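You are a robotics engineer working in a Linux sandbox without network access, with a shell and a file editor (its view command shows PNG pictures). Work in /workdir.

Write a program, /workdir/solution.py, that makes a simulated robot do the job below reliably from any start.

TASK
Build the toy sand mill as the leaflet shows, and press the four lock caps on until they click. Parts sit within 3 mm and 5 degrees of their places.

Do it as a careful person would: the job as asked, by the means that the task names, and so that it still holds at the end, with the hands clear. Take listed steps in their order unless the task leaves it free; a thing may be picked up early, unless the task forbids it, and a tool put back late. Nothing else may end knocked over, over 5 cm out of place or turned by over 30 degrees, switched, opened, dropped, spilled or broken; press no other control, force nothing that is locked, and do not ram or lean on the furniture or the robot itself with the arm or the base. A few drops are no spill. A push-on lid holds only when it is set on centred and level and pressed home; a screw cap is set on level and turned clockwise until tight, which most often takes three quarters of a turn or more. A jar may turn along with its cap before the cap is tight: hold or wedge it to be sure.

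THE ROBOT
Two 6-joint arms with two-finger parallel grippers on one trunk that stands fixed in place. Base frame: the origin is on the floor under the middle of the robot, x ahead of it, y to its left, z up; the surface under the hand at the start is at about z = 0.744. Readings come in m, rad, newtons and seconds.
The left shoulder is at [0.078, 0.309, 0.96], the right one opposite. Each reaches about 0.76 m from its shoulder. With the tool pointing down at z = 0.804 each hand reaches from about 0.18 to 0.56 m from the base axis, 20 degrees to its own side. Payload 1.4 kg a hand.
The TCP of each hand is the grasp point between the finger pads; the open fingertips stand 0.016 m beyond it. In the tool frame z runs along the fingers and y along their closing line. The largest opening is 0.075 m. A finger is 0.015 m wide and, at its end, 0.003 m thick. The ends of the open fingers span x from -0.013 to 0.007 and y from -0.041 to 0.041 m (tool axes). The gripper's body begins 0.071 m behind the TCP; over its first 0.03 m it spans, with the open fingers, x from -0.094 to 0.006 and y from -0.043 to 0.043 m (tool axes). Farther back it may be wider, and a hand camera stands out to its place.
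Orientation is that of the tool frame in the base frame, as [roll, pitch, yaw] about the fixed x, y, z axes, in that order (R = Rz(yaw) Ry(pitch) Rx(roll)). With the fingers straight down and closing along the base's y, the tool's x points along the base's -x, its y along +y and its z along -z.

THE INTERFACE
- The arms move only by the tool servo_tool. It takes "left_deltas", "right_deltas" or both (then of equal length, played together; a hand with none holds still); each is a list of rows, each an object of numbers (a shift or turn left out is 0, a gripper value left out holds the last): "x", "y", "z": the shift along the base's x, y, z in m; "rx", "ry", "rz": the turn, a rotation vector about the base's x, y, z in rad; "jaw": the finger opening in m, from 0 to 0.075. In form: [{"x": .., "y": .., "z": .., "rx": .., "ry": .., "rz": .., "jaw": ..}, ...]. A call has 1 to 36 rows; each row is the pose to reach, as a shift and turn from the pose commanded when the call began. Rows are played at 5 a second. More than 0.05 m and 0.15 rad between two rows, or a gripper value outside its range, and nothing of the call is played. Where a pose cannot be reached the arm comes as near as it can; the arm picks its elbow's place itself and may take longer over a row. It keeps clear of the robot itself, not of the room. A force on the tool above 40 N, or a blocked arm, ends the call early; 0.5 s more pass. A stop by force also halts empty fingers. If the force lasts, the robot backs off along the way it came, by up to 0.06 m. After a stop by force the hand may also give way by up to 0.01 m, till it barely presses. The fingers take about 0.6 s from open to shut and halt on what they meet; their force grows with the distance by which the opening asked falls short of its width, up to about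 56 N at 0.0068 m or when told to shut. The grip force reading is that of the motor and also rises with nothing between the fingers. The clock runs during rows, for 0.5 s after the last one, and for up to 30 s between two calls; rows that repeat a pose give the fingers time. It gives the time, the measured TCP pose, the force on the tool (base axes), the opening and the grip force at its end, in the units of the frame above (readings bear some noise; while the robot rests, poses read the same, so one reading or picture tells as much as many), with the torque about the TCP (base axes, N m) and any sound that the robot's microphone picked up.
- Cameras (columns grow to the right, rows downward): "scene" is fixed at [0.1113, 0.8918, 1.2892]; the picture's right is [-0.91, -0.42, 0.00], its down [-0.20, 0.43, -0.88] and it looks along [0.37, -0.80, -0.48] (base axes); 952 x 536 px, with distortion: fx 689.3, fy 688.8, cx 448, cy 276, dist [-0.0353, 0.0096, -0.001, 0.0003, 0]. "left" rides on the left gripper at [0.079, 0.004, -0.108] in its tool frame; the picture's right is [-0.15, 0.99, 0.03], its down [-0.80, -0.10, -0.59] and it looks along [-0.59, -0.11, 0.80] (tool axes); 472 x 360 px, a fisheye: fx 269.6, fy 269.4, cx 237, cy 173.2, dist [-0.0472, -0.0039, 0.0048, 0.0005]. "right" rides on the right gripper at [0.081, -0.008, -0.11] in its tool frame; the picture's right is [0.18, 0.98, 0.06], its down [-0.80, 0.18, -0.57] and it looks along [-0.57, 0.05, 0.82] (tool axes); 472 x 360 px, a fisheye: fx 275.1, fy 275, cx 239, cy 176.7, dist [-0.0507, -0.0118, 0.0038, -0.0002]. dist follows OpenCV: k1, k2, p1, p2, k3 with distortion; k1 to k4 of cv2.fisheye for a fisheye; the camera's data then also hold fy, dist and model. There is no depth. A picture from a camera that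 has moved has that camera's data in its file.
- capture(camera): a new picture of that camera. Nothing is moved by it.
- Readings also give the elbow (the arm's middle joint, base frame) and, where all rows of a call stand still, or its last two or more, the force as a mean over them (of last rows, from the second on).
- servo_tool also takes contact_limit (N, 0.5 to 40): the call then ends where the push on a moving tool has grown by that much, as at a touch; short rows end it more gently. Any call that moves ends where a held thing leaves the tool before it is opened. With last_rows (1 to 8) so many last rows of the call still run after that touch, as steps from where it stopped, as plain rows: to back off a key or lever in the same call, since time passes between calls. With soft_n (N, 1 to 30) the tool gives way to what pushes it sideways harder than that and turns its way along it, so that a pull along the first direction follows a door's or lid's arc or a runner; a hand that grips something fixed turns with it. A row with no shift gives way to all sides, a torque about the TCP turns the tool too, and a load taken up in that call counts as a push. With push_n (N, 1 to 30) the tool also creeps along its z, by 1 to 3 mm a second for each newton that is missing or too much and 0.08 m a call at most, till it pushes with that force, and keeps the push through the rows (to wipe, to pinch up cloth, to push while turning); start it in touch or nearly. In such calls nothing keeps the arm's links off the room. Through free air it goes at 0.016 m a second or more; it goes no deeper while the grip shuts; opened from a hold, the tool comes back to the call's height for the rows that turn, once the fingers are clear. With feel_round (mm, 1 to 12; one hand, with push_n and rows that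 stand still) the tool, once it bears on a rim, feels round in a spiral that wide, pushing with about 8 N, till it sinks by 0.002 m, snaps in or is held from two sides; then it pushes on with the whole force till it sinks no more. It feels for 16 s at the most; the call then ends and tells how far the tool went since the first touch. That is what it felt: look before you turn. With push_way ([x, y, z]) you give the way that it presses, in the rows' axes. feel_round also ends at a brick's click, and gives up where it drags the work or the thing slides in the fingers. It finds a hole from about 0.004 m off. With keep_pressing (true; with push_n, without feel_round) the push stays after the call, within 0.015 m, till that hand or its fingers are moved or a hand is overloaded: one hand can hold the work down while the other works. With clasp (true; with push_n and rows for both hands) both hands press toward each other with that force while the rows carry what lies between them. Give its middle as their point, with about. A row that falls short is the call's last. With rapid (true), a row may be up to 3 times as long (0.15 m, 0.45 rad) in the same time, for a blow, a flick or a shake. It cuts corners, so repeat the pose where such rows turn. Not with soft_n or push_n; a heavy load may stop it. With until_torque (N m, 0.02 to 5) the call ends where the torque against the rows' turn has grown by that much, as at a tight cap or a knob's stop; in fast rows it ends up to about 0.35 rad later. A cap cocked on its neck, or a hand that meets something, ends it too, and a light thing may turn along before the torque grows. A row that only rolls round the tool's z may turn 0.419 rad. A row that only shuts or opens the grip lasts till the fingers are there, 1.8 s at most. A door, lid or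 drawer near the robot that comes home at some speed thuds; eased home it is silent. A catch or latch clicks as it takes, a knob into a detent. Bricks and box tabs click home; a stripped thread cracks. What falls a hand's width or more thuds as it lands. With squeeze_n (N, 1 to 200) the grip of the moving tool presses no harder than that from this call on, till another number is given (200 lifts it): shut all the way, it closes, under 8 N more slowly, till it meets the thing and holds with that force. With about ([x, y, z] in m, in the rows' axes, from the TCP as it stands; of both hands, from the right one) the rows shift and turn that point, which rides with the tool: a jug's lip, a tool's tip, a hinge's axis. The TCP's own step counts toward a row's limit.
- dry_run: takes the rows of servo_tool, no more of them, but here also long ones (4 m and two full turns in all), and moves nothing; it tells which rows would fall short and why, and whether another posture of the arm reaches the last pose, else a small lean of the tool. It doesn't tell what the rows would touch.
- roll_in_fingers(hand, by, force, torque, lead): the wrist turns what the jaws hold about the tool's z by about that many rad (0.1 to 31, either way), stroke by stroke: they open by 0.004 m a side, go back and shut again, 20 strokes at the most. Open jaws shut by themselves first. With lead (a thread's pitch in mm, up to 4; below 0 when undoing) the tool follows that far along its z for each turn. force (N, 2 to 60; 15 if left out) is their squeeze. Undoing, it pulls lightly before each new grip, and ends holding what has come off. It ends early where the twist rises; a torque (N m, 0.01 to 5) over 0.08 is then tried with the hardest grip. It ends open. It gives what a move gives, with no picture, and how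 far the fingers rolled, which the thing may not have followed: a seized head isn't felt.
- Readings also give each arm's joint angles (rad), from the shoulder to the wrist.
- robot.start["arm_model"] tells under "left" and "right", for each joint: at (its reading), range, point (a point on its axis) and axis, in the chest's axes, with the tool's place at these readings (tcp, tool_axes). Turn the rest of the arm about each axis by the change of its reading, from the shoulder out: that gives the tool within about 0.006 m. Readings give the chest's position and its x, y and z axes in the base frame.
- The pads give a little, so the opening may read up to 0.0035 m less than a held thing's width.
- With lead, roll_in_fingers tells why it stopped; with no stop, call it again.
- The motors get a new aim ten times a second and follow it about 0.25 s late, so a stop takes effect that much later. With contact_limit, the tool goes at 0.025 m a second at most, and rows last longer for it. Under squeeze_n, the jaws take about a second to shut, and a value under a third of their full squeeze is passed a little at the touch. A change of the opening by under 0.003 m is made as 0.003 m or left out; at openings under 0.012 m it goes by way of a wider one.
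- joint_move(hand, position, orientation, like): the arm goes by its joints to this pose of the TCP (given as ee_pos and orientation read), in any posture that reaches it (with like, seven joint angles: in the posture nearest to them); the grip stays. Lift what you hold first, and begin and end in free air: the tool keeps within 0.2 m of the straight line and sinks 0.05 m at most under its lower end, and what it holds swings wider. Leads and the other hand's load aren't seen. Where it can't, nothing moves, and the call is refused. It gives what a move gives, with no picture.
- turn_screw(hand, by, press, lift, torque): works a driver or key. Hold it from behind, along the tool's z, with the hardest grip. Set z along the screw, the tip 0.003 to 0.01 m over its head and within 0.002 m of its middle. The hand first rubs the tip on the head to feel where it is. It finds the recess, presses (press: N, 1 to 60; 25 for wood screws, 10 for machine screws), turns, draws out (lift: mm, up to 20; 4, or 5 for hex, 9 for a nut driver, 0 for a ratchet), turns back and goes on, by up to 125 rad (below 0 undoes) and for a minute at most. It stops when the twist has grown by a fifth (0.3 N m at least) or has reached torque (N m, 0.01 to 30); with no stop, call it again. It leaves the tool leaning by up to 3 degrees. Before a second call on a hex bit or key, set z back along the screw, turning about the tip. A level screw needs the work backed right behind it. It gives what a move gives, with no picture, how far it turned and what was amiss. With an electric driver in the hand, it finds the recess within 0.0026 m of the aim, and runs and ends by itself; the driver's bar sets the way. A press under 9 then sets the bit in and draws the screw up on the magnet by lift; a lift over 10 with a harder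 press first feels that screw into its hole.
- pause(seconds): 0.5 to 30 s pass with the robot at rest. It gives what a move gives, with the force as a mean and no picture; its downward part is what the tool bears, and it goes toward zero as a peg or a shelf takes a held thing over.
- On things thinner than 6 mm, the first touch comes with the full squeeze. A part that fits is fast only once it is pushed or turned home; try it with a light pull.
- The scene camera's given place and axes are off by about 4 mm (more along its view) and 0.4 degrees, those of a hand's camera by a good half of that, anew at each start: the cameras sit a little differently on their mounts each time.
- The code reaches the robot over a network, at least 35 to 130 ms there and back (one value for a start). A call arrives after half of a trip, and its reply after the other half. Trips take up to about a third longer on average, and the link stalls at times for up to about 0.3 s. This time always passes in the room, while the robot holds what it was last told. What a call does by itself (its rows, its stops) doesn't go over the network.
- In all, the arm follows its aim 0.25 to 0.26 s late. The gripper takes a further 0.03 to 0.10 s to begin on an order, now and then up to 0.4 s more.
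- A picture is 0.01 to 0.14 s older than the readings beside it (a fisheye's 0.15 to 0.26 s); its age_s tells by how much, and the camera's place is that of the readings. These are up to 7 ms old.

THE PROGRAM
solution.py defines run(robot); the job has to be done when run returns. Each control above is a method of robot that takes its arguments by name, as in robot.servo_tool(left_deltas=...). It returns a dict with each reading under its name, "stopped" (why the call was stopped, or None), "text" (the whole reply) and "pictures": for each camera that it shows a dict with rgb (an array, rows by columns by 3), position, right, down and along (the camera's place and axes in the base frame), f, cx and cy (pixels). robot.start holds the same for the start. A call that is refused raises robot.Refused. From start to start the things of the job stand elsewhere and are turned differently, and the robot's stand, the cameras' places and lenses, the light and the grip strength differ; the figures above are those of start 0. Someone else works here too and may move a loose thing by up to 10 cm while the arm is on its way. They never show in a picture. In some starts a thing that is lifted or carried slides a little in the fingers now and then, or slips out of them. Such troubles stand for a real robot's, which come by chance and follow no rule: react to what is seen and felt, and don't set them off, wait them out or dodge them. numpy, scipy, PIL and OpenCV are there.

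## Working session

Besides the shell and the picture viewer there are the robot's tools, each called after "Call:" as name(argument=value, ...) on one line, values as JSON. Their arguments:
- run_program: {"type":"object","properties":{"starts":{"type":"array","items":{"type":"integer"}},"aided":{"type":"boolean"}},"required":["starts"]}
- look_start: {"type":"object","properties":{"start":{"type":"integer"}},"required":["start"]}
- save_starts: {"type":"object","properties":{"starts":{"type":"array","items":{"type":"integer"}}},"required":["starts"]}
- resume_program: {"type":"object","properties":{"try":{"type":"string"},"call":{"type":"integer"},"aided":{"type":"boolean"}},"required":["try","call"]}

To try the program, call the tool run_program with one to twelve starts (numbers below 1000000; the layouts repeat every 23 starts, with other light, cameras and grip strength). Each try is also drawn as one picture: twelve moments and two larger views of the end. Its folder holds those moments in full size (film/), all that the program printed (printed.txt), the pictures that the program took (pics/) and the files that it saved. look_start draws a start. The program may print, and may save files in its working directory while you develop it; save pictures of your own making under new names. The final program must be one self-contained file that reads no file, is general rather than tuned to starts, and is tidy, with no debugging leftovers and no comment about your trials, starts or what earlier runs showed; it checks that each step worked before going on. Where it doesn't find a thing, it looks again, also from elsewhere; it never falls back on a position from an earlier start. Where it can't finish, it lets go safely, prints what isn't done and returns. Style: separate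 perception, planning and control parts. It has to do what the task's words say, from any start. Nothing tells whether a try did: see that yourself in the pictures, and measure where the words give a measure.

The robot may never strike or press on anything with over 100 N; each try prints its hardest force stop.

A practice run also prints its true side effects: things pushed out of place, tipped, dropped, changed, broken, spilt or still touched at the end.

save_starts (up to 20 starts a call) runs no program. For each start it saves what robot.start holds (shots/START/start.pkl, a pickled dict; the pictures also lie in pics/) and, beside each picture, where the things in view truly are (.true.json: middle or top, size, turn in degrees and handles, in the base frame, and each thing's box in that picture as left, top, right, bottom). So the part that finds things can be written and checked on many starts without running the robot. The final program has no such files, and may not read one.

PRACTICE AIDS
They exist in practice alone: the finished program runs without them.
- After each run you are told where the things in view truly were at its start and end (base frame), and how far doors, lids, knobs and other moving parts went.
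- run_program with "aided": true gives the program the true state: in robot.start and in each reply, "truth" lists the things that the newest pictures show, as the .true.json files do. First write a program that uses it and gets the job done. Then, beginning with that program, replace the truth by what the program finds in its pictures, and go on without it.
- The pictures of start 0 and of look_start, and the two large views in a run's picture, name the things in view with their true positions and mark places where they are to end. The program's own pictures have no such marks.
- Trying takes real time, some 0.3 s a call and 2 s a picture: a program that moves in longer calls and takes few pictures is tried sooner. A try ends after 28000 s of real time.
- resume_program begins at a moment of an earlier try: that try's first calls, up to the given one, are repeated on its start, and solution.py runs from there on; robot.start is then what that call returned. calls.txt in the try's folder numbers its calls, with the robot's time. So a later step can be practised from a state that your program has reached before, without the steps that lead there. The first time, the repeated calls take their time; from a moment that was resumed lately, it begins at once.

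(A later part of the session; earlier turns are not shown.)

```bash
cd /workdir && cat src/c_vision.py
```

```text
# ======================================================================================
# Perception: pictures, colours and edges
# ======================================================================================

PAINT = {"base": "blue", "short": "red", "sieve": "red", "small": "orange", "tall": "green", "big": "yellow",
         "hopper": "yellow", "cap": "purple", "deck": "white"}
# Range of hue in degrees, usual chroma, and usual chroma distance from the table top.
COLOURS = {"blue": (195, 246, (-0.41, -0.33), 0.75), "red": (-25, 27, (0.68, 0.08), 0.48),
           "orange": (2, 36, (0.6, 0.22), 0.38), "yellow": (33, 66, (0.47, 0.49), 0.38),
           "green": (80, 160, (-0.19, 0.45), 0.48), "purple": (250, 325, (0.06, -0.42), 0.58)}
USUAL_TABLE = np.array([0.2, 0.16])


def chroma(rgb):
    """Hue and saturation as a point in the plane."""
    r, g, b = rgb[..., 0], rgb[..., 1], rgb[..., 2]
    top = np.maximum(np.maximum(r, g), b) + 6
    return np.stack([(r - (g + b) / 2) / top, (g - b) * 0.866 / top], -1)


def likeness(colours, paint, table):
    """How much chroma values look like a paint rather than like the table, from 0 to 1."""
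    if paint == "white":
        way = unit(np.array([0.04, 0.03]) - table)
        near = np.clip((0.24 - np.linalg.norm(colours - (table + 0.18 * way), axis=-1)) / 0.08, 0, 1)
        return near * np.clip(((colours - table) @ way - 0.05) / 0.06, 0, 1)
    low, high, usual, contrast = COLOURS[paint]
    hue = np.degrees(np.arctan2(colours[..., 1], colours[..., 0]))
    inside = (high - low) / 2 - np.abs(wrap(hue - (low + high) / 2, 360))
    strength = (colours - table) @ unit(usual - table) / contrast
    return np.clip(0.5 + inside / 8, 0, 1) * np.clip((strength - 0.3) / 0.4, 0, 1)


class Picture:
    """A picture, its lens, and the arms' postures when it was taken."""

    def __init__(self, name, data, postures):
        self.name, self.postures = name, dict(postures)
        self.rgb = np.ascontiguousarray(data["rgb"])
        self.height, self.width = self.rgb.shape[:2]
        self.focal = np.array([data["f"], data.get("fy", data["f"])], float)
        self.middle = np.array([data["cx"], data["cy"]], float)
        self.dist = np.array(data.get("dist", np.zeros(5)), float)
        self.fisheye = data.get("model") == "fisheye"
        u, _, vt = np.linalg.svd(np.array([data["right"], data["down"], data["along"]], float).T)
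        self.stated = self.camera = pose(data["position"], u @ vt)
        self.table = USUAL_TABLE
        self.matches = {}

    def project(self, points):
        k = self.dist
        if self.fisheye:
            r = np.hypot(points[:, 0], points[:, 1]) + 1e-12
            angle = np.arctan2(r, points[:, 2])
            a = np.minimum(angle, 1.3) ** 2
            flat = points[:, :2] * (angle * (1 + a * (k[0] + a * (k[1] + a * (k[2] + a * k[3])))) / r)[:, None]
        else:
            x, y = (points[:, :2] / np.maximum(points[:, 2:], 1e-3)).T
            a = np.minimum(x * x + y * y, 1.5)
            gain = 1 + a * (k[0] + a * (k[1] + a * k[4]))
            flat = np.c_[x * gain + 2 * k[2] * x * y + k[3] * (a + 2 * x * x),
                         y * gain + k[2] * (a + 2 * y * y) + 2 * k[3] * x * y]
        return flat * self.focal + self.middle

    def rays(self, pixels):
        flat = (np.asarray(pixels, float) - self.middle) / self.focal
        k = self.dist
        if self.fisheye:
            r = np.hypot(flat[:, 0], flat[:, 1]) + 1e-12
            angle = r
            for _ in range(6):
                a = np.minimum(angle, 1.3) ** 2
                angle = r / (1 + a * (k[0] + a * (k[1] + a * (k[2] + a * k[3]))))
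            return np.c_[flat * (np.sin(angle) / r)[:, None], np.cos(angle)]
        guess = np.c_[flat, np.ones(len(flat))]
        for _ in range(4):
            guess[:, :2] += flat - (self.project(guess) - self.middle) / self.focal
        return unit(guess)

    def locate(self, points):
        """Pixels of points in the room."""
        return self.project(apply(inverse(self.camera), points))

    def inside(self, pixels, margin=3):
        u, v = pixels[..., 0], pixels[..., 1]
        ok = (u > margin) & (v > margin) & (u < self.width - 1 - margin) & (v < self.height - 1 - margin)
        if self.fisheye:
            ok &= np.hypot(u - self.middle[0], v - self.middle[1]) < 0.94 * self.focal[0] - margin
        return ok

    def sample(self, pixels):
        return cv2.remap(self.rgb, pixels.astype(np.float32), None, cv2.INTER_LINEAR,
                         borderMode=cv2.BORDER_REPLICATE).astype(np.float32)

    def table_tint(self, height):
        """The chroma of the table top, or None if too little of it shows."""
        x, y = np.meshgrid(np.arange(0.27, 0.68, 0.015), np.arange(-0.5, 0.5, 0.015))
        pixels = self.locate(level(np.c_[x.ravel(), y.ravel()], height))
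        rgb = self.sample(pixels[None])[0][self.inside(pixels)]
        colours = chroma(rgb)
        plausible = (np.linalg.norm(colours - USUAL_TABLE, axis=1) < 0.19) & (rgb.max(1) > 100)
        return np.median(colours[plausible], 0) if plausible.sum() > 60 else None


def shown(pictures, part):
    """True or False where pictures tell whether a part is where it is believed to be, else None.
    Parts of the mill hide each other, so for them one good view is enough."""
    counts, shares = np.array([picture.matches.get(part, (0, 0.0)) for picture in pictures]).T
    if part.built and np.any((counts >= 15) & (shares >= 0.55)):
        return True
    return None if counts.sum() < 10 else bool(counts @ shares >= 0.55 * counts.sum())


def landmarks(picture):
    """The share of the standing parts' edges that a picture matches, and how many separate things match."""
    matches = [(part, count, share) for part, (count, share) in picture.matches.items() if part.holder not in HANDS]
    total = sum(count for _, count, _ in matches)
    things = {part.holder or part for part, count, share in matches if count >= 10 and share > 0.6}
    return sum(count * share for _, count, share in matches) / total if total >= 30 else 1.0, len(things)


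def first_hits(bodies, rays):
    """Index of and distance to the nearest body on each ray. A body is (kind, pose in the camera, scale)."""
    def cone(to, radius):
        reach = to @ to - radius ** 2
        return math.sqrt(reach) if reach > 0 else -np.inf

    which, depth = np.full(len(rays), -1), np.full(len(rays), np.inf)
    for index, (kind, T, scale) in enumerate(bodies):
        shape = SHAPES[kind]
        eye = -T[:3, :3].T @ T[:3, 3] / scale
        near = np.flatnonzero(rays @ (T[:3, :3] @ (shape.centre - eye)) > cone(shape.centre - eye, shape.radius))
        if not len(near):
            continue
        local = rays[near] @ T[:3, :3]
        for piece in shape.pieces:
            some = np.flatnonzero(local @ (piece.centre - eye) > cone(piece.centre - eye, piece.radius))
            if not len(some):
                continue
            height = piece.planes[:, :3] @ eye + piece.planes[:, 3]
            front = height > 0
            if not front.any():
                continue
            nearness = (piece.planes[:, :3] / -height[:, None]) @ local[some].T
            enter, leave = nearness[front].min(0), nearness[~front].max(0)
            hit = (enter > 0) & (enter >= leave)
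            rows, distance = near[some[hit]], scale / enter[hit]
            closer = distance < depth[rows]
            which[rows[closer]], depth[rows[closer]] = index, distance[closer]
    return which, depth


def loops(shape, eye):
    """The closed outlines of a shape as seen from a point, each with its wall's depth if it is a mark, else -1."""
    for piece in shape.pieces:
        if piece.edged:
            way = piece.centre - eye
            way /= math.sqrt(way @ way)
            side = skew(way)[:, 2 if abs(way[2]) < 0.9 else 0]
            seen = (piece.corners - eye) @ np.array([side, skew(way) @ side, way]).T
            if seen[:, 2].min() > 0.005:
                flat = (seen[:, :2] / seen[:, 2:]).astype(np.float32)
                yield piece.corners[cv2.convexHull(flat, clockwise=False, returnPoints=False)[:, 0]], -1
    yield from (mark for mark in shape.marks if eye[2] > mark[0][0, 2])


class Outline:
    """Points on the visible outlines of some bodies, each with its outward direction in the picture."""

    def __init__(self, picture, bodies, wanted, spacing=3.0):
        rows = [(np.zeros(0, int), np.zeros(0)) + (np.zeros((0, 3)),) * 4]
        for index in wanted:
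            kind, T, scale = bodies[index]
            for local, ahead, wall in self.trace(picture, SHAPES[kind], T, scale, spacing):
                rows.append((np.full(len(local), index), np.full(len(local), wall), local,
                             *(apply(T, p * scale) for p in (local, ahead, local - max(wall, 0) / 2 * EZ))))
        self.body, wall, self.local, self.point, ahead, below = (np.concatenate(c) for c in zip(*rows))
        self.pixel, self.is_mark = picture.project(self.point), wall >= 0
        along = unit(picture.project(ahead) - self.pixel)
        self.normal = np.c_[along[:, 1], -along[:, 0]]
        # Where a mark's wall shows, the light decides whether its top or its foot makes the edge.
        self.vague = np.maximum(((picture.project(below) - self.pixel) * self.normal).sum(1), 0)
        walled = self.vague > 0
        self.local[walled, 2] -= wall[walled] / 2
        self.point[walled], self.pixel[walled] = below[walled], picture.project(below[walled])
        self.keep(picture.inside(self.pixel, 4) & (self.point[:, 2] > 0.01))
        self.keep(self.visible(picture, bodies))

    @staticmethod
    def trace(picture, shape, T, scale, spacing):
        centre = apply(T, shape.centre * scale)
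        size = 1.2 * shape.radius / np.linalg.norm(centre) * picture.focal[0]
        if not picture.inside(picture.project(centre[None]), -size)[0]:
            return
        eye = -T[:3, :3].T @ T[:3, 3] / scale
        for loop, wall in loops(shape, eye):
            loop = np.concatenate([loop, loop[:1]])
            length = np.linalg.norm(np.diff(unit(loop - eye), axis=0), axis=1) * picture.focal[0] + 1e-9
            ends = np.cumsum(length)
            count = max(int(ends[-1] / spacing), 4)
            at = (np.arange(count) + 0.5) * ends[-1] / count
            k = np.searchsorted(ends, at)
            pace = (loop[k + 1] - loop[k]) / length[k, None]
            local = loop[k + 1] - pace * (ends[k] - at)[:, None]
            yield local, local + 0.05 * pace, wall

    def visible(self, picture, bodies):
        """Which points are neither hidden nor in front of something of the same colour."""
        offsets = np.array([-3.0, -0.8, 1.0, 3.0])
        probes = self.pixel + self.normal * offsets[:, None, None]
        which, depth = (a.reshape(4, -1) for a in first_hits(bodies, picture.rays(probes.reshape(-1, 2))))
        paints = np.array([PAINT.get(b[0], "dark").replace("orange", "red") for b in bodies] + [""])
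        distance = np.linalg.norm(self.point, axis=1)
        own = (which[1] == self.body) & ((which[0] == self.body) | (depth[0] > distance))
        clear = ((paints[which[2:]] != paints[self.body]) & (depth[2:] > distance - 0.006)).all(0)
        on_face = (depth > distance - 0.002 - 4 * np.abs(offsets[:, None]) * distance / picture.focal[0]).all(0)
        on_tip = (paints[self.body] != "dark") | (self.local[:, 2] > np.where(self.local[:, 0] < -0.01, -0.02, -0.008))
        return own & on_tip & np.where(self.is_mark, on_face, clear)

    def keep(self, mask):
        for name, value in list(vars(self).items()):
            setattr(self, name, value[mask])

    def profiles(self, picture, offsets):
        spots = self.pixel[:, None] + self.normal[:, None] * offsets[..., None]
        along = np.c_[-self.normal[:, 1], self.normal[:, 0]][:, None] * 0.6
        return (picture.sample(spots + along) + picture.sample(spots - along)) / 2

    def seek(self, picture, bodies, reach):
        """Find each point's edge within its reach (pixels): its weight, and the plane of sight that holds it."""
        self.weight, self.plane = np.zeros(0), np.zeros((0, 3))
        if not len(self.body):
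            return
        paints = np.array([PAINT.get(b[0], "dark") for b in bodies])[self.body]
        rough, clearness = self.colour_step(picture, paints, reach + self.vague)
        found, steepness = self.steepest(picture, rough, (paints != "dark") & (paints != "white"))
        edge = self.pixel + self.normal * found[:, None]
        self.weight = np.clip((clearness - 0.2) / 0.3, 0, 1) * np.clip(steepness / 6, 0, 1) * picture.inside(edge)
        beside = edge + np.c_[-self.normal[:, 1], self.normal[:, 0]] * 0.5
        self.plane = unit(np.cross(picture.rays(beside), picture.rays(edge)))
        self.plane *= picture.focal[0] / np.linalg.norm(self.point, axis=1, keepdims=True)

    def colour_step(self, picture, paints, reach):
        """Where along each normal the body's colour ends, and how clearly."""
        half = int(math.ceil(reach.max()))
        offsets = np.arange(-half - 3.0, half + 4.0)
        rgb = self.profiles(picture, offsets[None])
        like = np.zeros(rgb.shape[:2])
        for paint in np.unique(paints):
            some = rgb[paints == paint]
            if paint == "dark":
                light = some.max(2)
                value = np.clip(1.5 - (light - np.minimum(light.min(1, keepdims=True), 100)) / 35, 0, 1)
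            else:
                value = likeness(chroma(some), paint, picture.table)
            if paint == "white":
                light = np.log(some.min(2) + 8)
                brightest = ndimage.maximum_filter1d(light * (value > 0.5), 9, axis=1)
                value *= np.clip(1.15 + (light - brightest) / 0.35, 0, 1)
            like[paints == paint] = value
        steps = ndimage.correlate1d(like, np.array([1, 1, 1, 0, -1, -1, -1]) / 3, axis=1)[:, 3:-3]
        share = offsets[3:-3] / reach[:, None]
        best = (steps * (1 - 0.5 * share ** 2) - 9 * (np.abs(share) > 1)).argmax(1)
        return offsets[3:-3][best], steps[np.arange(len(best)), best]

    def steepest(self, picture, rough, coloured):
        """The edge to a fraction of a pixel. On coloured bodies, mere shading counts for little."""
        offsets = np.arange(-8, 9) * 0.5
        rgb = self.profiles(picture, rough[:, None] + offsets)
        own = rgb[:, 2:5].mean(1)
        change, shade = rgb[:, -5:-2].mean(1) - own, unit(own)
        change -= 0.75 * coloured[:, None] * shade * (change * shade).sum(1, keepdims=True)
        signal = np.einsum("nkc,nc->nk", rgb, unit(change))
        slope = signal[:, 2:] - signal[:, :-2]
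        window = slope[:, 3:-3].argmax(1)[:, None] + np.arange(7)
        slope = np.take_along_axis(slope, window, 1)
        mass = np.maximum(slope - 0.4 * slope[:, 3:4], 0) + 1e-6
        return rough + (mass * offsets[1:-1][window]).sum(1) / mass.sum(1), slope[:, 3]

    def equations(self, index, T, scale, swell, spread):
        """One body's residuals in pixels, their slopes by its twist, scale and swell, their weights for a robust
        fit with this spread, and how well each point is matched."""
        own = self.body == index
        arm = self.local[own] @ T[:3, :3].T
        point, plane = arm * scale + T[:3, 3], self.plane[own]
        slopes = np.c_[plane, np.cross(point, plane), (plane * arm).sum(1), np.ones(len(point))]
        residual, vague = (plane * point).sum(1) + swell, self.vague[own]
        weight = self.weight[own] / (spread ** 2 + residual ** 2 + (3 * vague) ** 2)
        return residual, slopes, weight, self.weight[own] * (np.abs(residual) < 2.2 * spread + vague)

    def common_shift(self, picture, bodies, reach):
        """Take as the edges the one shift of the whole picture that puts the outlines best on their colours."""
        paints = np.array([PAINT.get(b[0], "dark") for b in bodies])[self.body]
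        colours = chroma(cv2.blur(picture.rgb, (5, 5)).astype(np.float32))
        steps = np.arange(-reach, reach + 1, 2.5)
        shifts = np.stack(np.meshgrid(steps, steps), -1).reshape(-1, 1, 2)
        score = -4 * (shifts[:, 0] ** 2).sum(1) / reach ** 2
        for paint in set(paints) & set(COLOURS):
            like = likeness(colours, paint, picture.table).astype(np.float32)
            for sign in (1, -1):
                spots = (self.pixel - sign * 3.5 * self.normal)[paints == paint] + shifts
                score += sign * cv2.remap(like, spots.astype(np.float32), None, cv2.INTER_NEAREST,
                                          borderMode=cv2.BORDER_REPLICATE).sum(1)
        self.pixel = self.pixel + shifts[score.argmax()] * (paints != "dark")[:, None]
```

```bash
cd /workdir && sed -n 1,360p src/d_world.py
```

```text
# ======================================================================================
# Perception: one Kalman filter over the parts, the cameras and the arms' true geometry
# ======================================================================================

Posture = collections.namedtuple("Posture", "joints lag gap gripping")


class Guess:
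    """A pose, with the slopes of its twist by the filter's state."""

    def __init__(self, T, slopes):
        self.T, self.slopes = T, slopes

    def __matmul__(self, other):
        if isinstance(other, Guess):
            return Guess(self.T @ other.T, self.slopes + adjoint(self.T) @ other.slopes)
        return Guess(self.T @ other, self.slopes)

    def inverse(self):
        T = inverse(self.T)
        return Guess(T, -adjoint(T) @ self.slopes)


class Node:
    """An uncertain pose: six numbers of the state shift it and turn it about a pivot."""

    def __init__(self, world, T, sigmas):
        self.world, self.index = world, world.allot(sigmas)
        self.reference, self.pivot = T, T[:3, 3]

    def reset(self, T, sigmas, pivot=None):
        self.reference, self.pivot = T, T[:3, 3] if pivot is None else np.asarray(pivot, float)
        self.world.x[self.index] = 0
        self.world.P[self.index] = self.world.P[:, self.index] = 0
        self.loosen(sigmas)

    def loosen(self, sigmas):
        self.world.P[self.index, self.index] += np.square(sigmas)

    def guess(self):
        x = self.world.x[self.index]
        slopes = np.zeros((6, len(self.world.x)))
        slopes[:, self.index] = adjoint(pose(self.pivot + x[:3]))
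        return Guess(pose(self.pivot + x[:3], rot(x[3:])) @ shifted(self.reference, -self.pivot), slopes)


class ArmModel:
    """Where the tool truly is for given joint readings: offsets, sag and backlash in the joints, a shift of the tool
    as far as the joints allow it, and a wandering rest in both."""

    TERMS = np.array([[0.025, 0.015, 0.015, 0.06, 0.05, 0.06],      # offset
                      [0.004, 0.006, 0.006, 0.006, 0.006, 0.003],   # gain
                      [0, 0.0015, 0.0015, 0.002, 0.002, 0],         # sag per N m
                      [0, 0.002, 0.002, 0.002, 0.002, 0],           # backlash taken up by weight
                      [0.002, 0.0015, 0.0015, 0.002, 0.002, 0.002]])  # backlash taken up by friction
    WANDER = np.array([0.0013, 0.0012, 0.0015, 0.002, 0.002, 0.002, 0.0002, 0.0002, 0.0001])
    ASTRAY = np.array([0.01] * 6 + [0.007, 0.007, 0.004])
    MASSES = np.array([1.5, 1.0, 0.47, 0.4, 0.7])

    def __init__(self, world, kinematics, mount):
        self.world, self.kin = world, kinematics
        self.terms, self.wander = world.allot(self.TERMS.ravel()), world.allot(self.WANDER)
        self.shift = world.allot([0.04, 0.02, 0.02])
        self.stand = Node(world, pose(kinematics.origin), [0.003, 0.003, 0.003, 0.012, 0.015, 0])
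        self.flange = Node(world, np.eye(4), [0.0015, 0.001, 0.002, 0.004, 0.004, 0])
        self.mount = Node(world, mount, [0.002] * 3 + [0.004] * 3)

    def anchor(self, q):
        """Take in that with these readings the fingertips are within some millimetres of where they are read."""
        tool, P = self.tool(q), self.world.P
        slopes = adjoint(pose(-tool.T[:3, 3]))[:3] @ tool.slopes
        P -= P @ slopes.T @ np.linalg.solve(slopes @ P @ slopes.T + 0.007 ** 2 * np.eye(3), slopes @ P)

    def drift(self, q, travel):
        """What the model doesn't explain changes as the joints travel, and is largest at full stretch."""
        kept = np.exp(-np.r_[travel, [travel[2]] * 3] / 0.12 - min(travel.max() / 0.04, 0.1))
        size = self.WANDER * np.r_[np.ones(6), [1 + 35 * max(0.85 - q[2], 0)] * 3]
        x, P = self.world.x, self.world.P
        x[self.wander] *= kept
        P[self.wander] *= kept[:, None]
        P[:, self.wander] *= kept
        P[self.wander, self.wander] += (1 - kept ** 2) * size ** 2

    def weight_torques(self, q):
        _, points, axes = self.kin.chain(q)
        centres = np.vstack([(points[1:5] + points[2:]) / 2, points[5] + 0.08 * axes[5]])
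        moments = np.array([self.MASSES[max(j - 1, 0):] @ (centres[max(j - 1, 0):] - points[j]) for j in range(6)])
        return 9.81 * (moments[:, 0] * axes[:, 1] - moments[:, 1] * axes[:, 0])

    def corrected(self, q, lag):
        """The true joint angles, and their slopes by the state."""
        torques, J = self.weight_torques(q), self.kin.jacobian(q)
        features = np.r_[np.ones(6), q - [0, 0.4, 1.4, 1, 0, 0], torques - [0, 6, 5, 0, 0, 0],
                         np.tanh(torques / [1, 0.3, 0.3, 0.08, 0.08, 1]), lag]
        slopes = np.zeros((6, len(self.world.x)))
        slopes[:, self.terms], slopes[:, self.wander[:6]] = np.tile(np.eye(6), len(self.TERMS)) * features, np.eye(6)
        slopes[:, self.shift] = np.linalg.solve(J.T @ J + 0.028 ** 2 * np.eye(6), J[:3].T)
        return q + slopes @ self.world.x, slopes

    def footing(self):
        return self.stand.guess() @ pose(-self.kin.origin)

    def tool(self, q, lag=np.zeros(6)):
        q, slopes = self.corrected(q, lag)
        T, points, axes = self.kin.chain(q)
        slopes = np.vstack([np.cross(points, axes).T, axes.T]) @ slopes
        slopes[:3, self.wander[6:]] = np.eye(3)
        return self.footing() @ Guess(shifted(T, self.world.x[self.wander[6:]]), slopes) @ self.flange.guess()

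    def true_joints(self, T):
        """The true joint angles for one tool pose or a stack of them."""
        return self.kin.inverse(inverse(self.footing().T) @ T @ inverse(self.flange.guess().T))

    def slack(self, T):
        """Distance from the joints' limits, which hold for the readings too, at a tool pose or a stack of them."""
        read = self.true_joints(pose(-self.world.x[self.shift]) @ T) - self.world.x[self.terms[:6]]
        return np.minimum(self.kin.slack(self.true_joints(T)), self.kin.slack(read))

    def joints_for(self, T, lag=np.zeros(6)):
        """Joint readings for a true tool pose, or for the nearest one that the arm reaches."""
        q = self.kin.nearest(T)
        for _ in range(3):
            q = self.kin.nearest(moved(T, difference(self.kin.forward(q), self.tool(q, lag).T)))
        return q


class Part:
    """A part of the kit. Its holder is None on the table, a hand's name, or the part that it sits on.
    Its mishaps are the tool poses at which handling it went wrong."""

    def __init__(self, kind, node):
        self.kind, self.node, self.shape = kind, node, SHAPES[kind]
        self.holder, self.known, self.built = None, False, kind == "base"
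        self.mishaps = {hand: [] for hand in HANDS}

    def play(self):
        """How far it may have moved unnoticed."""
        if self.holder in HANDS:
            return np.array([0.0015, 0.0005, 0.0015, 0.02, 0.04, 0.02])
        if self.holder is None:
            lean = 0.04 if self.kind in WHEELS else 0.002
            return np.array([0.002, 0.002, 0.0001, lean, lean, 0.03])
        return np.array([0.0006, 0.0006, 0.001, 0.012, 0.3 if self.kind in WHEELS else 0.012, 0.012])


class World:
    SIZE = 220
    BLUR = {"yellow": 0.3, "orange": 0.25, "dark": 0.5}

    def __init__(self, start):
        self.x, self.P, self.used = np.zeros(self.SIZE), np.zeros((self.SIZE, self.SIZE)), 0
        self.table = Node(self, pose([0, 0, 0.742]), [0, 0, 0.008, 0, 0, 0])
        self.size_index = self.allot([0.025])[0]
        self.swell = dict(zip(("scene",) + HANDS, self.allot([0.15] * 3)))
        self.x[list(self.swell.values())] = -0.18
        stated = {name: Picture(name, data, {}).stated for name, data in start["pictures"].items()}
        self.scene_camera = Node(self, stated["scene"], [0.005] * 3 + [0.008] * 3)
        self.arms = {h: ArmModel(self, Kinematics(h, start), inverse(read_pose(start, h)) @ stated[h]) for h in HANDS}
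        self.parts = [Part(kind, Node(self, np.eye(4), [0] * 6)) for kind, count in KIT.items() for _ in range(count)]
        self.base = self.parts[0]
        for arm in self.arms.values():
            arm.anchor(arm.kin.joints(start))
        self.postures, self.tints, self.first_doubt = {}, {name: [] for name in stated}, self.P.copy()

    def allot(self, sigmas):
        index = np.arange(self.used, self.used + len(sigmas))
        self.P[index, index] = np.square(sigmas)
        self.used += len(sigmas)
        return index

    @property
    def scale(self):
        return 1 + self.x[self.size_index]

    @property
    def table_height(self):
        return self.table.guess().T[2, 3]

    def known(self):
        return [part for part in self.parts if part.known and (part.holder is not self.base or self.base.known)]

    def held(self, hand):
        return next((part for part in self.known() if part.holder == hand), None)

    def frame(self, holder, cache=None):
        cache = {} if cache is None else cache
        if holder not in cache:
            if holder is None:
                cache[holder] = self.table.guess()
            elif holder in HANDS:
                cache[holder] = self.arms[holder].tool(*self.postures[holder][:2])
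            else:
                cache[holder] = self.frame(holder.holder, cache) @ holder.node.guess()
        return cache[holder]

    def where(self, thing):
        """Pose of a part or of a hand's tool."""
        return self.frame(thing).T

    def scene(self):
        return [(part, self.where(part)) for part in self.known()]

    def attach(self, part, holder, T, doubt=1.0, pivot=None):
        """From now on the part rides on this holder, at about this pose in the room."""
        local = inverse(self.where(holder)) @ T
        part.holder, part.known = holder, True
        part.node.reset(local, part.play() * doubt, pivot)

    def lay(self, part, T, doubt=2.0):
        """Take the part to rest on the table, turned like this pose."""
        lowest = apply(T, part.shape.corners * self.scale)[:, 2].min()
        free = 8 if part.kind in WHEELS or T[2, 2] < 0.95 else 1
        self.attach(part, None, shifted(T, EZ * (self.table_height - lowest)),
                    np.array([doubt, doubt, free, min(free, 3), min(free, 3), doubt]))

    def lose(self, part):
        """The part is somewhere on the table, likely near the spot under its last place."""
        self.lay(part, pose(self.where(part)[:3, 3]))
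        part.known = False

    def advance(self, postures):
        """Take in new readings."""
        for hand, posture in postures.items():
            self.arms[hand].drift(posture.joints, np.abs(posture.joints - self.postures.get(hand, posture).joints))
        self.postures = dict(postures)

    def view(self, picture):
        """The camera's pose, and each body's owner, kind and pose in the camera."""
        cache = {}
        if picture.name == "scene":
            camera = self.scene_camera.guess()
        else:
            camera = self.frame(picture.name, cache) @ self.arms[picture.name].mount.guess()
        eye = camera.inverse()
        things = [(part, part.kind, eye @ self.frame(part, cache)) for part in self.known()]
        for hand, posture in self.postures.items():
            tool = eye @ self.frame(hand, cache)
            things += [(hand, "finger+", tool @ pose(EY * posture.gap / 2)),
                       (hand, "finger-", tool @ pose(-EY * posture.gap / 2)), (None, "palm", tool)]
            if hand != picture.name:
                points = self.arms[hand].kin.chain(posture.joints)[1]
                things.append((None, "bracket", tool))
                for kind, a, b in zip(("link", "link", "wrist"), points[1:], points[2:]):
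                    things.append((None, kind, eye @ pose(a, turning(EZ, b - a))))
        return camera.T, things + [(None, "beam", eye)]

    def bodies(self, things):
        return [(kind, guess.T, self.scale if kind in KIT else 1.0) for _, kind, guess in things]

    def learn_table(self, picture):
        tint, tints = picture.table_tint(self.table_height), self.tints[picture.name]
        if tint is not None:
            tints.append(tint)
        picture.table = np.median(tints or [USUAL_TABLE], 0)

    def observe(self, picture, watched=()):
        """Fit the state to a picture. Where most of a hand's picture doesn't match, the arm's model is doubted first."""
        self.advance(picture.postures)
        picture.camera = self.view(picture)[0]
        self.learn_table(picture)
        x, P = self.x.copy(), self.P
        fitted = self.fit(picture, [])
        if picture.name in HANDS and landmarks(picture)[0] < 0.45:
            x, P = self.realigned(picture, x, P)
            self.x, self.P = x.copy(), P
            fitted = self.fit(picture, [])
        self.seek_odd_parts(picture, watched, x, P, fitted)
        for part in filter(self.nested, self.known()):
            picture.matches[part] = self.coverage(picture, part)

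    def realigned(self, picture, x, P):
        """This state with the hand's camera set free and moved, if that makes several things match; else as it is."""
        wander = self.arms[picture.name].wander
        self.x, self.P = x.copy(), P.copy()
        self.P[wander, wander] += ArmModel.ASTRAY ** 2
        for _ in range(2):
            self.fit(picture, [])
        share, count = landmarks(picture)
        if share < 0.65 or count < 2:
            return x, P
        x[wander] = self.x[wander]
        return x, self.P

    def seek_odd_parts(self, picture, watched, x, P, fitted):
        """Parts that don't match a fit from this state are sought in widening circles, and then left out.
        Whether a part has moved in a hand is for that hand's camera to tell."""
        afar = [part for part in self.parts if part.holder in HANDS and part.holder != picture.name]
        (posterior, misfits), strikes, ignored = fitted, collections.Counter(), []
        for _ in range(4):
            odd = [part for part, misfit in misfits.items() if part not in ignored
                   and (misfit > 22 or ((part in watched or strikes[part]) and shown([picture], part) is False))]
            if not odd:
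                break
            strikes.update({part: 3 if part in afar else 1 for part in odd})
            self.x, self.P = x.copy(), P.copy()
            for part, count in strikes.items():
                part.node.loosen(part.play() * (0, 1, 3.5, 0)[count])
            ignored = [part for part in strikes if strikes[part] == 3]
            posterior, misfits = self.fit(picture, ignored)
        self.P = posterior
        for part in ignored:
            picture.matches[part] = (picture.matches.get(part, (0,))[0] * (part not in afar), 0.0)

    def fit(self, picture, ignored):
        """An iterated filter update on the edges. Gives the new covariance and each part's misfit."""
        prior, limit = self.x.copy(), None
        posterior, misfits = self.P, {}
        for _ in range(9):
            things = self.view(picture)[1]
            bodies = self.bodies(things)
            outline = self.telling_edges(picture, things)
            if not len(outline.body):
                break
            reach = self.reach(picture, outline, things)
            if limit is None:
                limit = min(reach.max(), 18.0)
                sure = np.percentile(np.append(reach[outline.body < len(self.known())], 50), 20)
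                if sure > 14:
                    outline.common_shift(picture, bodies, min(1.5 * sure, 50))
            reach = np.clip(reach, 2.5, max(limit, 2.5))
            outline.seek(picture, bodies, reach)
            for again in range(2):
                things = self.view(picture)[1] if again else things
                H, g, misfits = self.normal_equations(picture, outline, things, reach, ignored)
                posterior = np.linalg.solve(np.eye(self.SIZE) + self.P @ H, self.P)
                self.x = prior - posterior @ (g + H @ (prior - self.x))
            if limit <= 2.5:
                break
            limit /= 1.7
        picture.camera = self.view(picture)[0]
        return (posterior + posterior.T) / 2, misfits

    def nested(self, part):
        """Whether this is the sieve, in or just over the mill's hopper, where its edges are mixed up with the rim's."""
        return part.kind == "sieve" and any(
            np.linalg.norm((self.where(other) - self.where(part))[:3, 3]) < (HOPPER_HEIGHT + 10) * MM
            for other in self.known() if other.kind == "hopper" and other.holder is self.base)

    def coverage(self, picture, part):
        """How many points of a part should show, and from 0 to 1 whether they have its colour; half of them suffice."""
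        things = self.view(picture)[1]
        index = [owner for owner, _, _ in things].index(part)
        points = apply(things[index][2].T, part.shape.skin[::4] * self.scale)
        pixels = picture.project(points)
        seen = picture.inside(pixels) & (first_hits(self.bodies(things), unit(points))[0] == index)
        colours = chroma(picture.sample(pixels[None])[0][seen])
        own = likeness(colours, PAINT[part.kind], picture.table) > 0.2 + likeness(colours, PAINT["hopper"], picture.table)
        return len(own), min(2 * own.sum() / max(len(own), 1), 1.0)

    def telling_edges(self, picture, things):
        """The outlines of the parts and of the camera's own empty fingers, but for those inside the filled hopper.
        The sieve's glossy disc shows no colour when seen edge on."""
        nested = list(filter(self.nested, self.known()))
        outline = Outline(picture, self.bodies(things), [
            index for index, (owner, kind, _) in enumerate(things)
            if (kind in KIT and owner not in nested) or (owner == picture.name and not self.postures[owner].gripping)])
        for index, (_, kind, guess) in enumerate(things):
            if kind == "sieve" and abs(unit(inverse(guess.T)[:3, 3])[2]) < 0.4:
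```

```bash
cd /workdir && sed -n 361,720p src/d_world.py
```

```text
                outline.keep((outline.body != index) | (outline.local[:, 2] > 0.003))
            if kind == "hopper" and nested:
                outline.keep((outline.body != index) | (np.hypot(*outline.local.T[:2]) > (HOPPER_RADIUS - 1) * MM)
                             | (outline.local[:, 2] < 2 * SPOUT_HEIGHT * MM))
        return outline

    def reach(self, picture, outline, things):
        """How far from each outline point its edge may lie, in pixels."""
        reach = np.zeros(len(outline.body))
        across = (picture.rays(outline.pixel + outline.normal) - unit(outline.point)) * picture.focal[0] ** 2
        across /= np.linalg.norm(outline.point, axis=1, keepdims=True)
        slopes = np.c_[across, np.cross(outline.point, across)]
        for index in np.unique(outline.body):
            own, twist = outline.body == index, things[index][2].slopes
            variance = ((slopes[own] @ (twist @ self.P @ twist.T)) * slopes[own]).sum(1)
            reach[own] = 2.5 + 2.5 * np.sqrt(np.abs(variance))
        return reach

    def normal_equations(self, picture, outline, things, reach, ignored):
        H, g, misfits = np.zeros_like(self.P), np.zeros_like(self.x), {}
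        swell = self.swell[picture.name]
        picture.matches = {}
        for index in np.unique(outline.body):
            owner, kind, guess = things[index]
            is_part = kind in KIT
            residual, slopes, weight, matched = outline.equations(index, guess.T, self.scale if is_part else 1.0,
                                                                  self.x[swell], reach[outline.body == index] / 4)
            share = matched.mean()
            h, pull = slopes.T * weight @ slopes, slopes.T @ (weight * residual)
            damping = np.linalg.inv(np.eye(8) + h @ self.shared_error(picture, kind, guess.T))
            h, pull = damping @ h, damping @ pull
            chain = np.vstack([guess.slopes, np.zeros((2, self.SIZE))])
            chain[6, self.size_index] = chain[7, swell] = is_part
            trusted = share > 0.4 and len(residual) >= 6 and owner not in ignored
            if is_part:
                own = chain[:, owner.node.index] * owner.play()
                misfits[owner] = trusted * (pull @ own) @ np.linalg.solve(own.T @ h @ own + np.eye(6), pull @ own)
                picture.matches[owner] = (len(residual), share)
            if trusted:
                H += chain.T @ h @ chain
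                g += chain.T @ pull
        return H, g, misfits

    def shared_error(self, picture, kind, T):
        """Covariance of the error that all edges of one body have in common."""
        shape = SHAPES[kind]
        centre = apply(T, shape.centre)
        pixels = self.BLUR.get(PAINT.get(kind, "dark"), 0.15)
        shift = math.hypot(pixels * np.linalg.norm(centre) / picture.focal[0], 0.00007)
        about = np.eye(8)
        about[:6, :6] = adjoint(pose(centre))
        return about * np.square([shift] * 3 + [shift / shape.radius] * 3 + [0.001, pixels]) @ about.T

    def replay(self, pictures):
        """Estimate everything anew from these pictures, beginning at the present best guess."""
        now = self.postures
        self.P = self.first_doubt * 0.1
        for part in self.known():
            self.lay(part, self.where(part))
        for picture in pictures:
            self.observe(picture)
        self.advance(now)
        return self


# ======================================================================================
# Perception: finding parts on the table
# ======================================================================================

class Finder:
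    """Looks for parts that aren't known yet in pictures whose cameras' poses are."""

    def __init__(self, world, pictures):
        self.world, self.pictures = world, pictures
        self.likes, self.robot_bodies = [], []
        now = world.postures
        for picture in pictures:
            world.postures = picture.postures
            robot = [body for body in world.bodies(world.view(picture)[1]) if body[0] not in KIT]
            self.robot_bodies.append(robot)
            self.likes.append(self.colour_maps(picture, robot))
        world.postures = now

    @staticmethod
    def colour_maps(picture, robot):
        """At half size: how much each pixel looks like each paint, and how much like none."""
        size = (picture.width // 2, picture.height // 2)
        rgb = cv2.resize(picture.rgb, size, interpolation=cv2.INTER_AREA).astype(np.float32)
        pixels = np.stack(np.meshgrid(np.arange(1.5, picture.width, 4), np.arange(1.5, picture.height, 4)), -1)
        hidden = (first_hits(robot, picture.rays(pixels.reshape(-1, 2)))[0] >= 0).reshape(pixels.shape[:2])
        clear = cv2.resize((picture.inside(pixels, 0) & ~hidden).astype(np.float32), size) > 0.9
        colours = chroma(rgb)
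        maps = {paint: likeness(colours, paint, picture.table) for paint in COLOURS}
        maps["none"] = (1 - np.max(list(maps.values()), axis=0)) * clear
        maps["white"] = likeness(colours, "white", picture.table) * np.clip((rgb.min(2) - 60) / 30, 0, 1) * clear
        maps["table"] = maps["none"] * (np.linalg.norm(colours - picture.table, axis=-1) < 0.085) * (rgb.max(2) > 55)
        return {name: (255 * value).astype(np.uint8) for name, value in maps.items()}

    def votes(self, points, names):
        """For points in the room, the sums of some colour maps over the pictures."""
        total = np.zeros((len(names), len(points)))
        for picture, maps in zip(self.pictures, self.likes):
            pixels = picture.locate(points)
            seen = np.flatnonzero(picture.inside(pixels, 1))
            u, v = ((pixels[seen] + 0.5) / 2).astype(int).T
            total[:, seen] += np.array([maps[name][v, u] for name in names]) / 255
        return total

    def support(self, points, paint):
        """From -1.5 to 1: whether the pictures agree that there is something of this paint at the points."""
        own, bare = self.votes(points, (paint, "none"))
        bare = np.maximum(bare - own, 0) if paint == "white" else bare
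        return (own - 1.5 * bare) / (own + bare + 0.7)

    def bare_table(self, spots):
        """Whether the pictures show the table top at these spots (x, y)."""
        table, bare = self.votes(level(spots, self.world.table_height), ("table", "none"))
        return table > 0.6 * bare + 0.2

    def table_top(self):
        """Spots on the table top (x, y), each with its distance from the edge and from things that aren't parts."""
        x, y = np.meshgrid(np.arange(0.17, 0.8, 0.015), np.arange(-0.8, 0.8, 0.015))
        spots = np.c_[x.ravel(), y.ravel()]
        top = self.bare_table(spots)
        for height in (0.005, 0.04):
            top |= self.taken(level(spots, self.world.table_height + height), 0.02)
        inland = ndimage.distance_transform_edt(ndimage.binary_closing(top.reshape(x.shape), np.ones((3, 3)))) * 0.015
        return np.dstack([x, y, inland])[::2, ::2][inland[::2, ::2] > 0]

    def hot_spots(self, kind, height):
        """Separate places on the table where something of this kind's paint shows at this height."""
        x, y = np.meshgrid(np.arange(0.1, 0.92, 0.008), np.arange(-0.95, 0.95, 0.008))
        spots = level(np.c_[x.ravel(), y.ravel()], height)
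        support = self.support(spots, PAINT[kind]).reshape(x.shape)
        support = ndimage.uniform_filter(support, {"base": 13, "deck": 9, "hopper": 4, "sieve": 3}.get(kind, 1)).ravel()
        spots, support = spots[support > -0.6], support[support > -0.6]
        support[self.taken(spots, 0.004) | (self.votes(spots, [PAINT[kind]])[0] < 0.3)] = -9
        radius = SHAPES[kind].radius
        around = self.bare_table((spots[:, None, :2] + circle(radius + 0.012, 12)).reshape(-1, 2))
        doubt = np.maximum(0.65 - around.reshape(-1, 12).mean(1), 0)
        if kind == "deck":
            doubt += np.maximum(self.support(spots + 0.09 * EZ, "white") + 0.3, 0)
        support -= doubt
        for _ in range(5):
            if support.max(initial=-9) < -0.8:
                return
            best = support.argmax()
            support[np.linalg.norm(spots - spots[best], axis=1) < max(0.8 * radius, 0.018)] = -9
            yield spots[best] * [1, 1, 0], doubt[best]

    def candidates(self, kind, lean, count):
        """The most promising poses of a part that rests with this lean."""
        world, shape = self.world, SHAPES[kind]
        rest = pose(turn=rot(EX * lean))
        rest = shifted(rest, -apply(rest, shape.centre * world.scale))
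        rest[2, 3] += world.table_height - apply(rest, shape.corners * world.scale)[:, 2].min()
        probes = apply(rest, shape.spread(28, 0.002) * world.scale)
        core = shape.spread(200, 0.002)
        core = apply(rest, core[np.linalg.norm(core - shape.centre, axis=1).argmin()] * world.scale)
        upright = abs(math.sin(lean)) < 0.01
        yaws = [0.0] if kind in ROUND and upright else np.radians(np.arange(0, 180 if upright else 360, 12))
        turned = np.array([probes @ rot(EZ * yaw).T for yaw in yaws])
        grid = level(np.array(list(itertools.product(range(-2, 3), repeat=2))), 0)
        scored = []
        for spot, doubt in self.hot_spots(kind, core[2]):
            spots = np.tile(spot, (len(yaws), 1))
            for step in np.array([0.3, 0.15, 0.06]) * min(shape.radius, 0.055):
                points = spots[:, None, None] + step * grid[:, None] + turned[:, None]
                score = self.support(points.reshape(-1, 3), PAINT[kind]).reshape(points.shape[:3]).mean(2)
                spots = spots + step * grid[(score - 0.001 * (grid ** 2).sum(1)).argmax(1)]
            score = score.max(1)
            peaks = np.flatnonzero(score >= ndimage.maximum_filter1d(score, 5, mode="wrap"))
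            peaks = peaks[np.argsort(-score[peaks])[:2]]
            scored += [(score[i] - doubt, spots[i], yaws[i]) for i in peaks if score[i] > -0.4]
        return [pose(spot, rot(EZ * yaw)) @ rest for _, spot, yaw in sorted(scored, key=lambda s: -s[0])[:count]]

    def taken(self, points, margin):
        return clearances(self.world, self.world.known(), points, margin + 0.001) < margin

    def refine(self, kind, T):
        """Slide and turn a pose onto the edges. Gives the pose, the share of matched edges and their number."""
        world = self.world
        centre = apply(T, SHAPES[kind].centre)
        others = [(part.kind, world.where(part)) for part in world.known()]
        views = []
        for picture, robot in zip(self.pictures, self.robot_bodies):
            eye = inverse(picture.camera)
            bodies = [(k, eye @ other, world.scale) for k, other in others] + robot
            if picture.inside(picture.locate(centre[None]))[0]:
                count = len(Outline(picture, [(kind, eye @ T, world.scale)] + bodies, [0]).body)
                views.append((count, picture, eye, bodies))
        views = sorted((v for v in views if v[0] >= 8), key=lambda v: -v[0])[:4]
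        shares, matched = [0.0], 0.0
        for reach in (9.0, 5.0, 3.0, 3.0) if views else ():
            H, g, shares, matched = np.diag([1e3, 1e3, 5.0]), np.zeros(3), [], 0.0
            for _, picture, eye, bodies in views:
                bodies = [(kind, eye @ T, world.scale)] + bodies
                outline = Outline(picture, bodies, [0])
                outline.seek(picture, bodies, reach)
                residual, slopes, weight, good = outline.equations(0, eye @ T, world.scale, -0.18, reach / 3.6)
                slopes = slopes[:, :6] @ adjoint(eye @ pose(T[:3, 3]))[:, [0, 1, 5]]
                shares.append(good.sum() / max(len(good), 1))
                matched += good.sum()
                H += slopes.T * weight @ slopes
                g += slopes.T @ (weight * residual)
            if np.mean(shares) < 0.3:
                break
            step = -np.linalg.solve(H, g)
            T = moved(T, np.array([step[0], step[1], 0, 0, 0, step[2]]))
        return T, float(np.mean(sorted(shares)[len(shares) // 3:])), matched

    def best_pose(self, part, lean):
        """The share of matched edges and the pose that fits best for a part that rests with this lean."""
        def best_of(candidates, best, enough):
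            for T in candidates:
                if best[0] > enough:
                    break
                T, share, matched = self.refine(part.kind, T)
                inside = self.taken(apply(T, part.shape.spread(28, 0.002) * self.world.scale), -0.001).mean()
                if matched >= 18 and inside < 0.05 and share > best[0]:
                    best = share, T
            return best

        last = [T for T in [self.world.where(part)] if abs(lean_of(part.kind, T) - lean) < 0.1]
        share, T = best_of(self.candidates(part.kind, lean, 5) + last, (0.4, None), 0.9)
        if T is not None and (part.kind not in ROUND or abs(T[2, 2]) < 0.99):
            centre = apply(T, part.shape.centre * self.world.scale)
            yaws = np.radians(np.arange(22.5, 180 if T[2, 2] > 0.99 else 360, 22.5))
            turned = (pose(centre, rot(EZ * yaw)) @ shifted(T, -centre) for yaw in yaws)
            share, T = best_of(turned, (share, T), 1.0 if part.kind == "deck" else 0.9)
        return share, T

    def find(self, part, leans, least):
        """A part's pose, turned as near to its last one as its symmetry allows, or None."""
        share, T = max((self.best_pose(part, lean) for lean in leans), key=lambda found: found[0])
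        if share <= least:
            return None
        return min(T @ symmetries(part.kind), key=lambda twin: apart(twin, self.world.where(part)))


def find_base(world, pictures):
    """Make the base known from the one picture that shows it best, and give that picture."""
    x, P, now = world.x.copy(), world.P.copy(), world.postures
    best = (45, None, None)
    for picture in pictures:
        world.learn_table(picture)
    for picture in pictures:
        for T in Finder(world, [picture]).candidates("base", 0.0, 2):
            world.lay(world.base, T, 6.0)
            world.observe(picture)
            count, share = picture.matches.get(world.base, (0, 0.0))
            if share > 0.8 and abs(world.scale - 1) < 0.08:
                best = max(best, (count * share ** 3, picture, T), key=lambda b: b[0])
            world.x, world.P, world.postures, world.base.known = x.copy(), P.copy(), now, False
            picture.camera = picture.stated
        if best[0] > 90:
            break
    if best[1] is not None:
        world.lay(world.base, best[2], 6.0)
    return best[1]


def make_map(world, pictures):
    """Calibrate the cameras on the base, then find the other parts and calibrate on them too."""
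    now = world.postures
    if not world.base.known:
        seed = find_base(world, pictures)
        if seed is None:
            return
        centre = world.where(world.base)[None, :3, 3]
        off_centre = lambda p: (p is not seed) * np.linalg.norm((p.locate(centre)[0] - p.middle) / p.focal + [0, 0.25])
        for picture in sorted(pictures, key=off_centre):
            x, P = world.x.copy(), world.P.copy()
            world.observe(picture)
            count, share = picture.matches.get(world.base, (0, 0.0))
            if count < 25 or share < 0.7:
                world.x, world.P = x, P
                picture.matches = {}
    for least in (0.7, 0.62):
        for picture in pictures:
            world.advance(picture.postures)
            if len(picture.matches) < 3:
                picture.camera = world.view(picture)[0]
        finder = Finder(world, pictures)
        for part in world.parts:
            T = None if part.known else finder.find(part, [0.0], least)
            if T is not None:
                world.lay(part, T)
        world.replay(sorted(pictures, key=lambda p: p.name != "scene"))
        if len(world.known()) == len(world.parts):
            break
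    world.advance(now)


def regain(world, part, pictures):
    """Move a part's believed pose to where, some way around, its silhouette covers its colour best."""
    rng, shape, scale = np.random.default_rng(0), part.shape, world.scale
    local, holder, paint = part.node.guess().T, world.where(part.holder), PAINT[part.kind]
    centre, views = apply(local, shape.centre * scale), []
    for picture in pictures:
        camera, things = world.view(picture)
        others = [body for thing, body in zip(things, world.bodies(things)) if thing[0] is not part]
        eye = inverse(camera) @ holder
        rays = unit(apply(eye, centre + (shape.radius + 0.015) * rng.uniform(-1, 1, (900, 3))))
        rays = rays[picture.inside(picture.project(rays))]
        if len(rays):
            which, depth = first_hits(others, rays)
            gain = likeness(chroma(picture.sample(picture.project(rays)[None])[0]), paint, picture.table) - 0.5
            explained = np.array([PAINT.get(body[0]) == paint for body in others] + [False])[which]
            views.append((eye, rays, depth, np.where(explained, np.minimum(gain, 0), gain)))

    def varied(step):
        step = step * part.play()
        return pose(centre + step[:3], rot(step[3:])) @ shifted(local, -centre)

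    def loss(step):
        T = varied(step)
        return 0.01 * step @ step - sum(gain[first_hits([(part.kind, eye @ T, scale)], rays)[1] < depth].sum()
                                        for eye, rays, depth, gain in views)

    steps = rng.normal(0, 9, (80, 6))
    for _ in range(12):
        best = np.array(sorted(steps, key=loss)[:12])
        steps = np.vstack([best[:3], rng.multivariate_normal(best.mean(0), 1.4 * np.cov(best.T) + 0.1 * np.eye(6), 45)])
    world.attach(part, part.holder, holder @ varied(steps[0]), 1.5)


def track(world, pictures, parts):
    """Follow parts through pictures of one moment. Gives those that are neither where they were nor near there."""
    def observe():
        for picture in pictures:
            world.observe(picture, parts)

    observe()
    for part in sorted(parts, key=lambda part: part is not world.base):
        if shown(pictures, part) is False:
            dbg("      regain", part.kind)  # dev
            before = world.x.copy(), world.P.copy(), part.node.reference, part.node.pivot
            regain(world, part, pictures)
            observe()
            if not shown(pictures, part):
                world.x, world.P, part.node.reference, part.node.pivot = before
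                yield part


def clearances(world, parts, points, far):
    """Each point's distance from the nearest of these parts, up to a limit."""
    nearest, scale = np.full(len(points), float(far)), world.scale
    for part in parts:
        T = world.where(part)
        middle = apply(T, part.shape.centre * scale)
        near = np.flatnonzero(((points - middle) ** 2).sum(1) < (part.shape.radius * scale + far) ** 2)
        if len(near):
            distance = part.shape.distance(apply(inverse(T), points[near]) / scale) * scale
            nearest[near] = np.minimum(nearest[near], distance)
    return nearest
```

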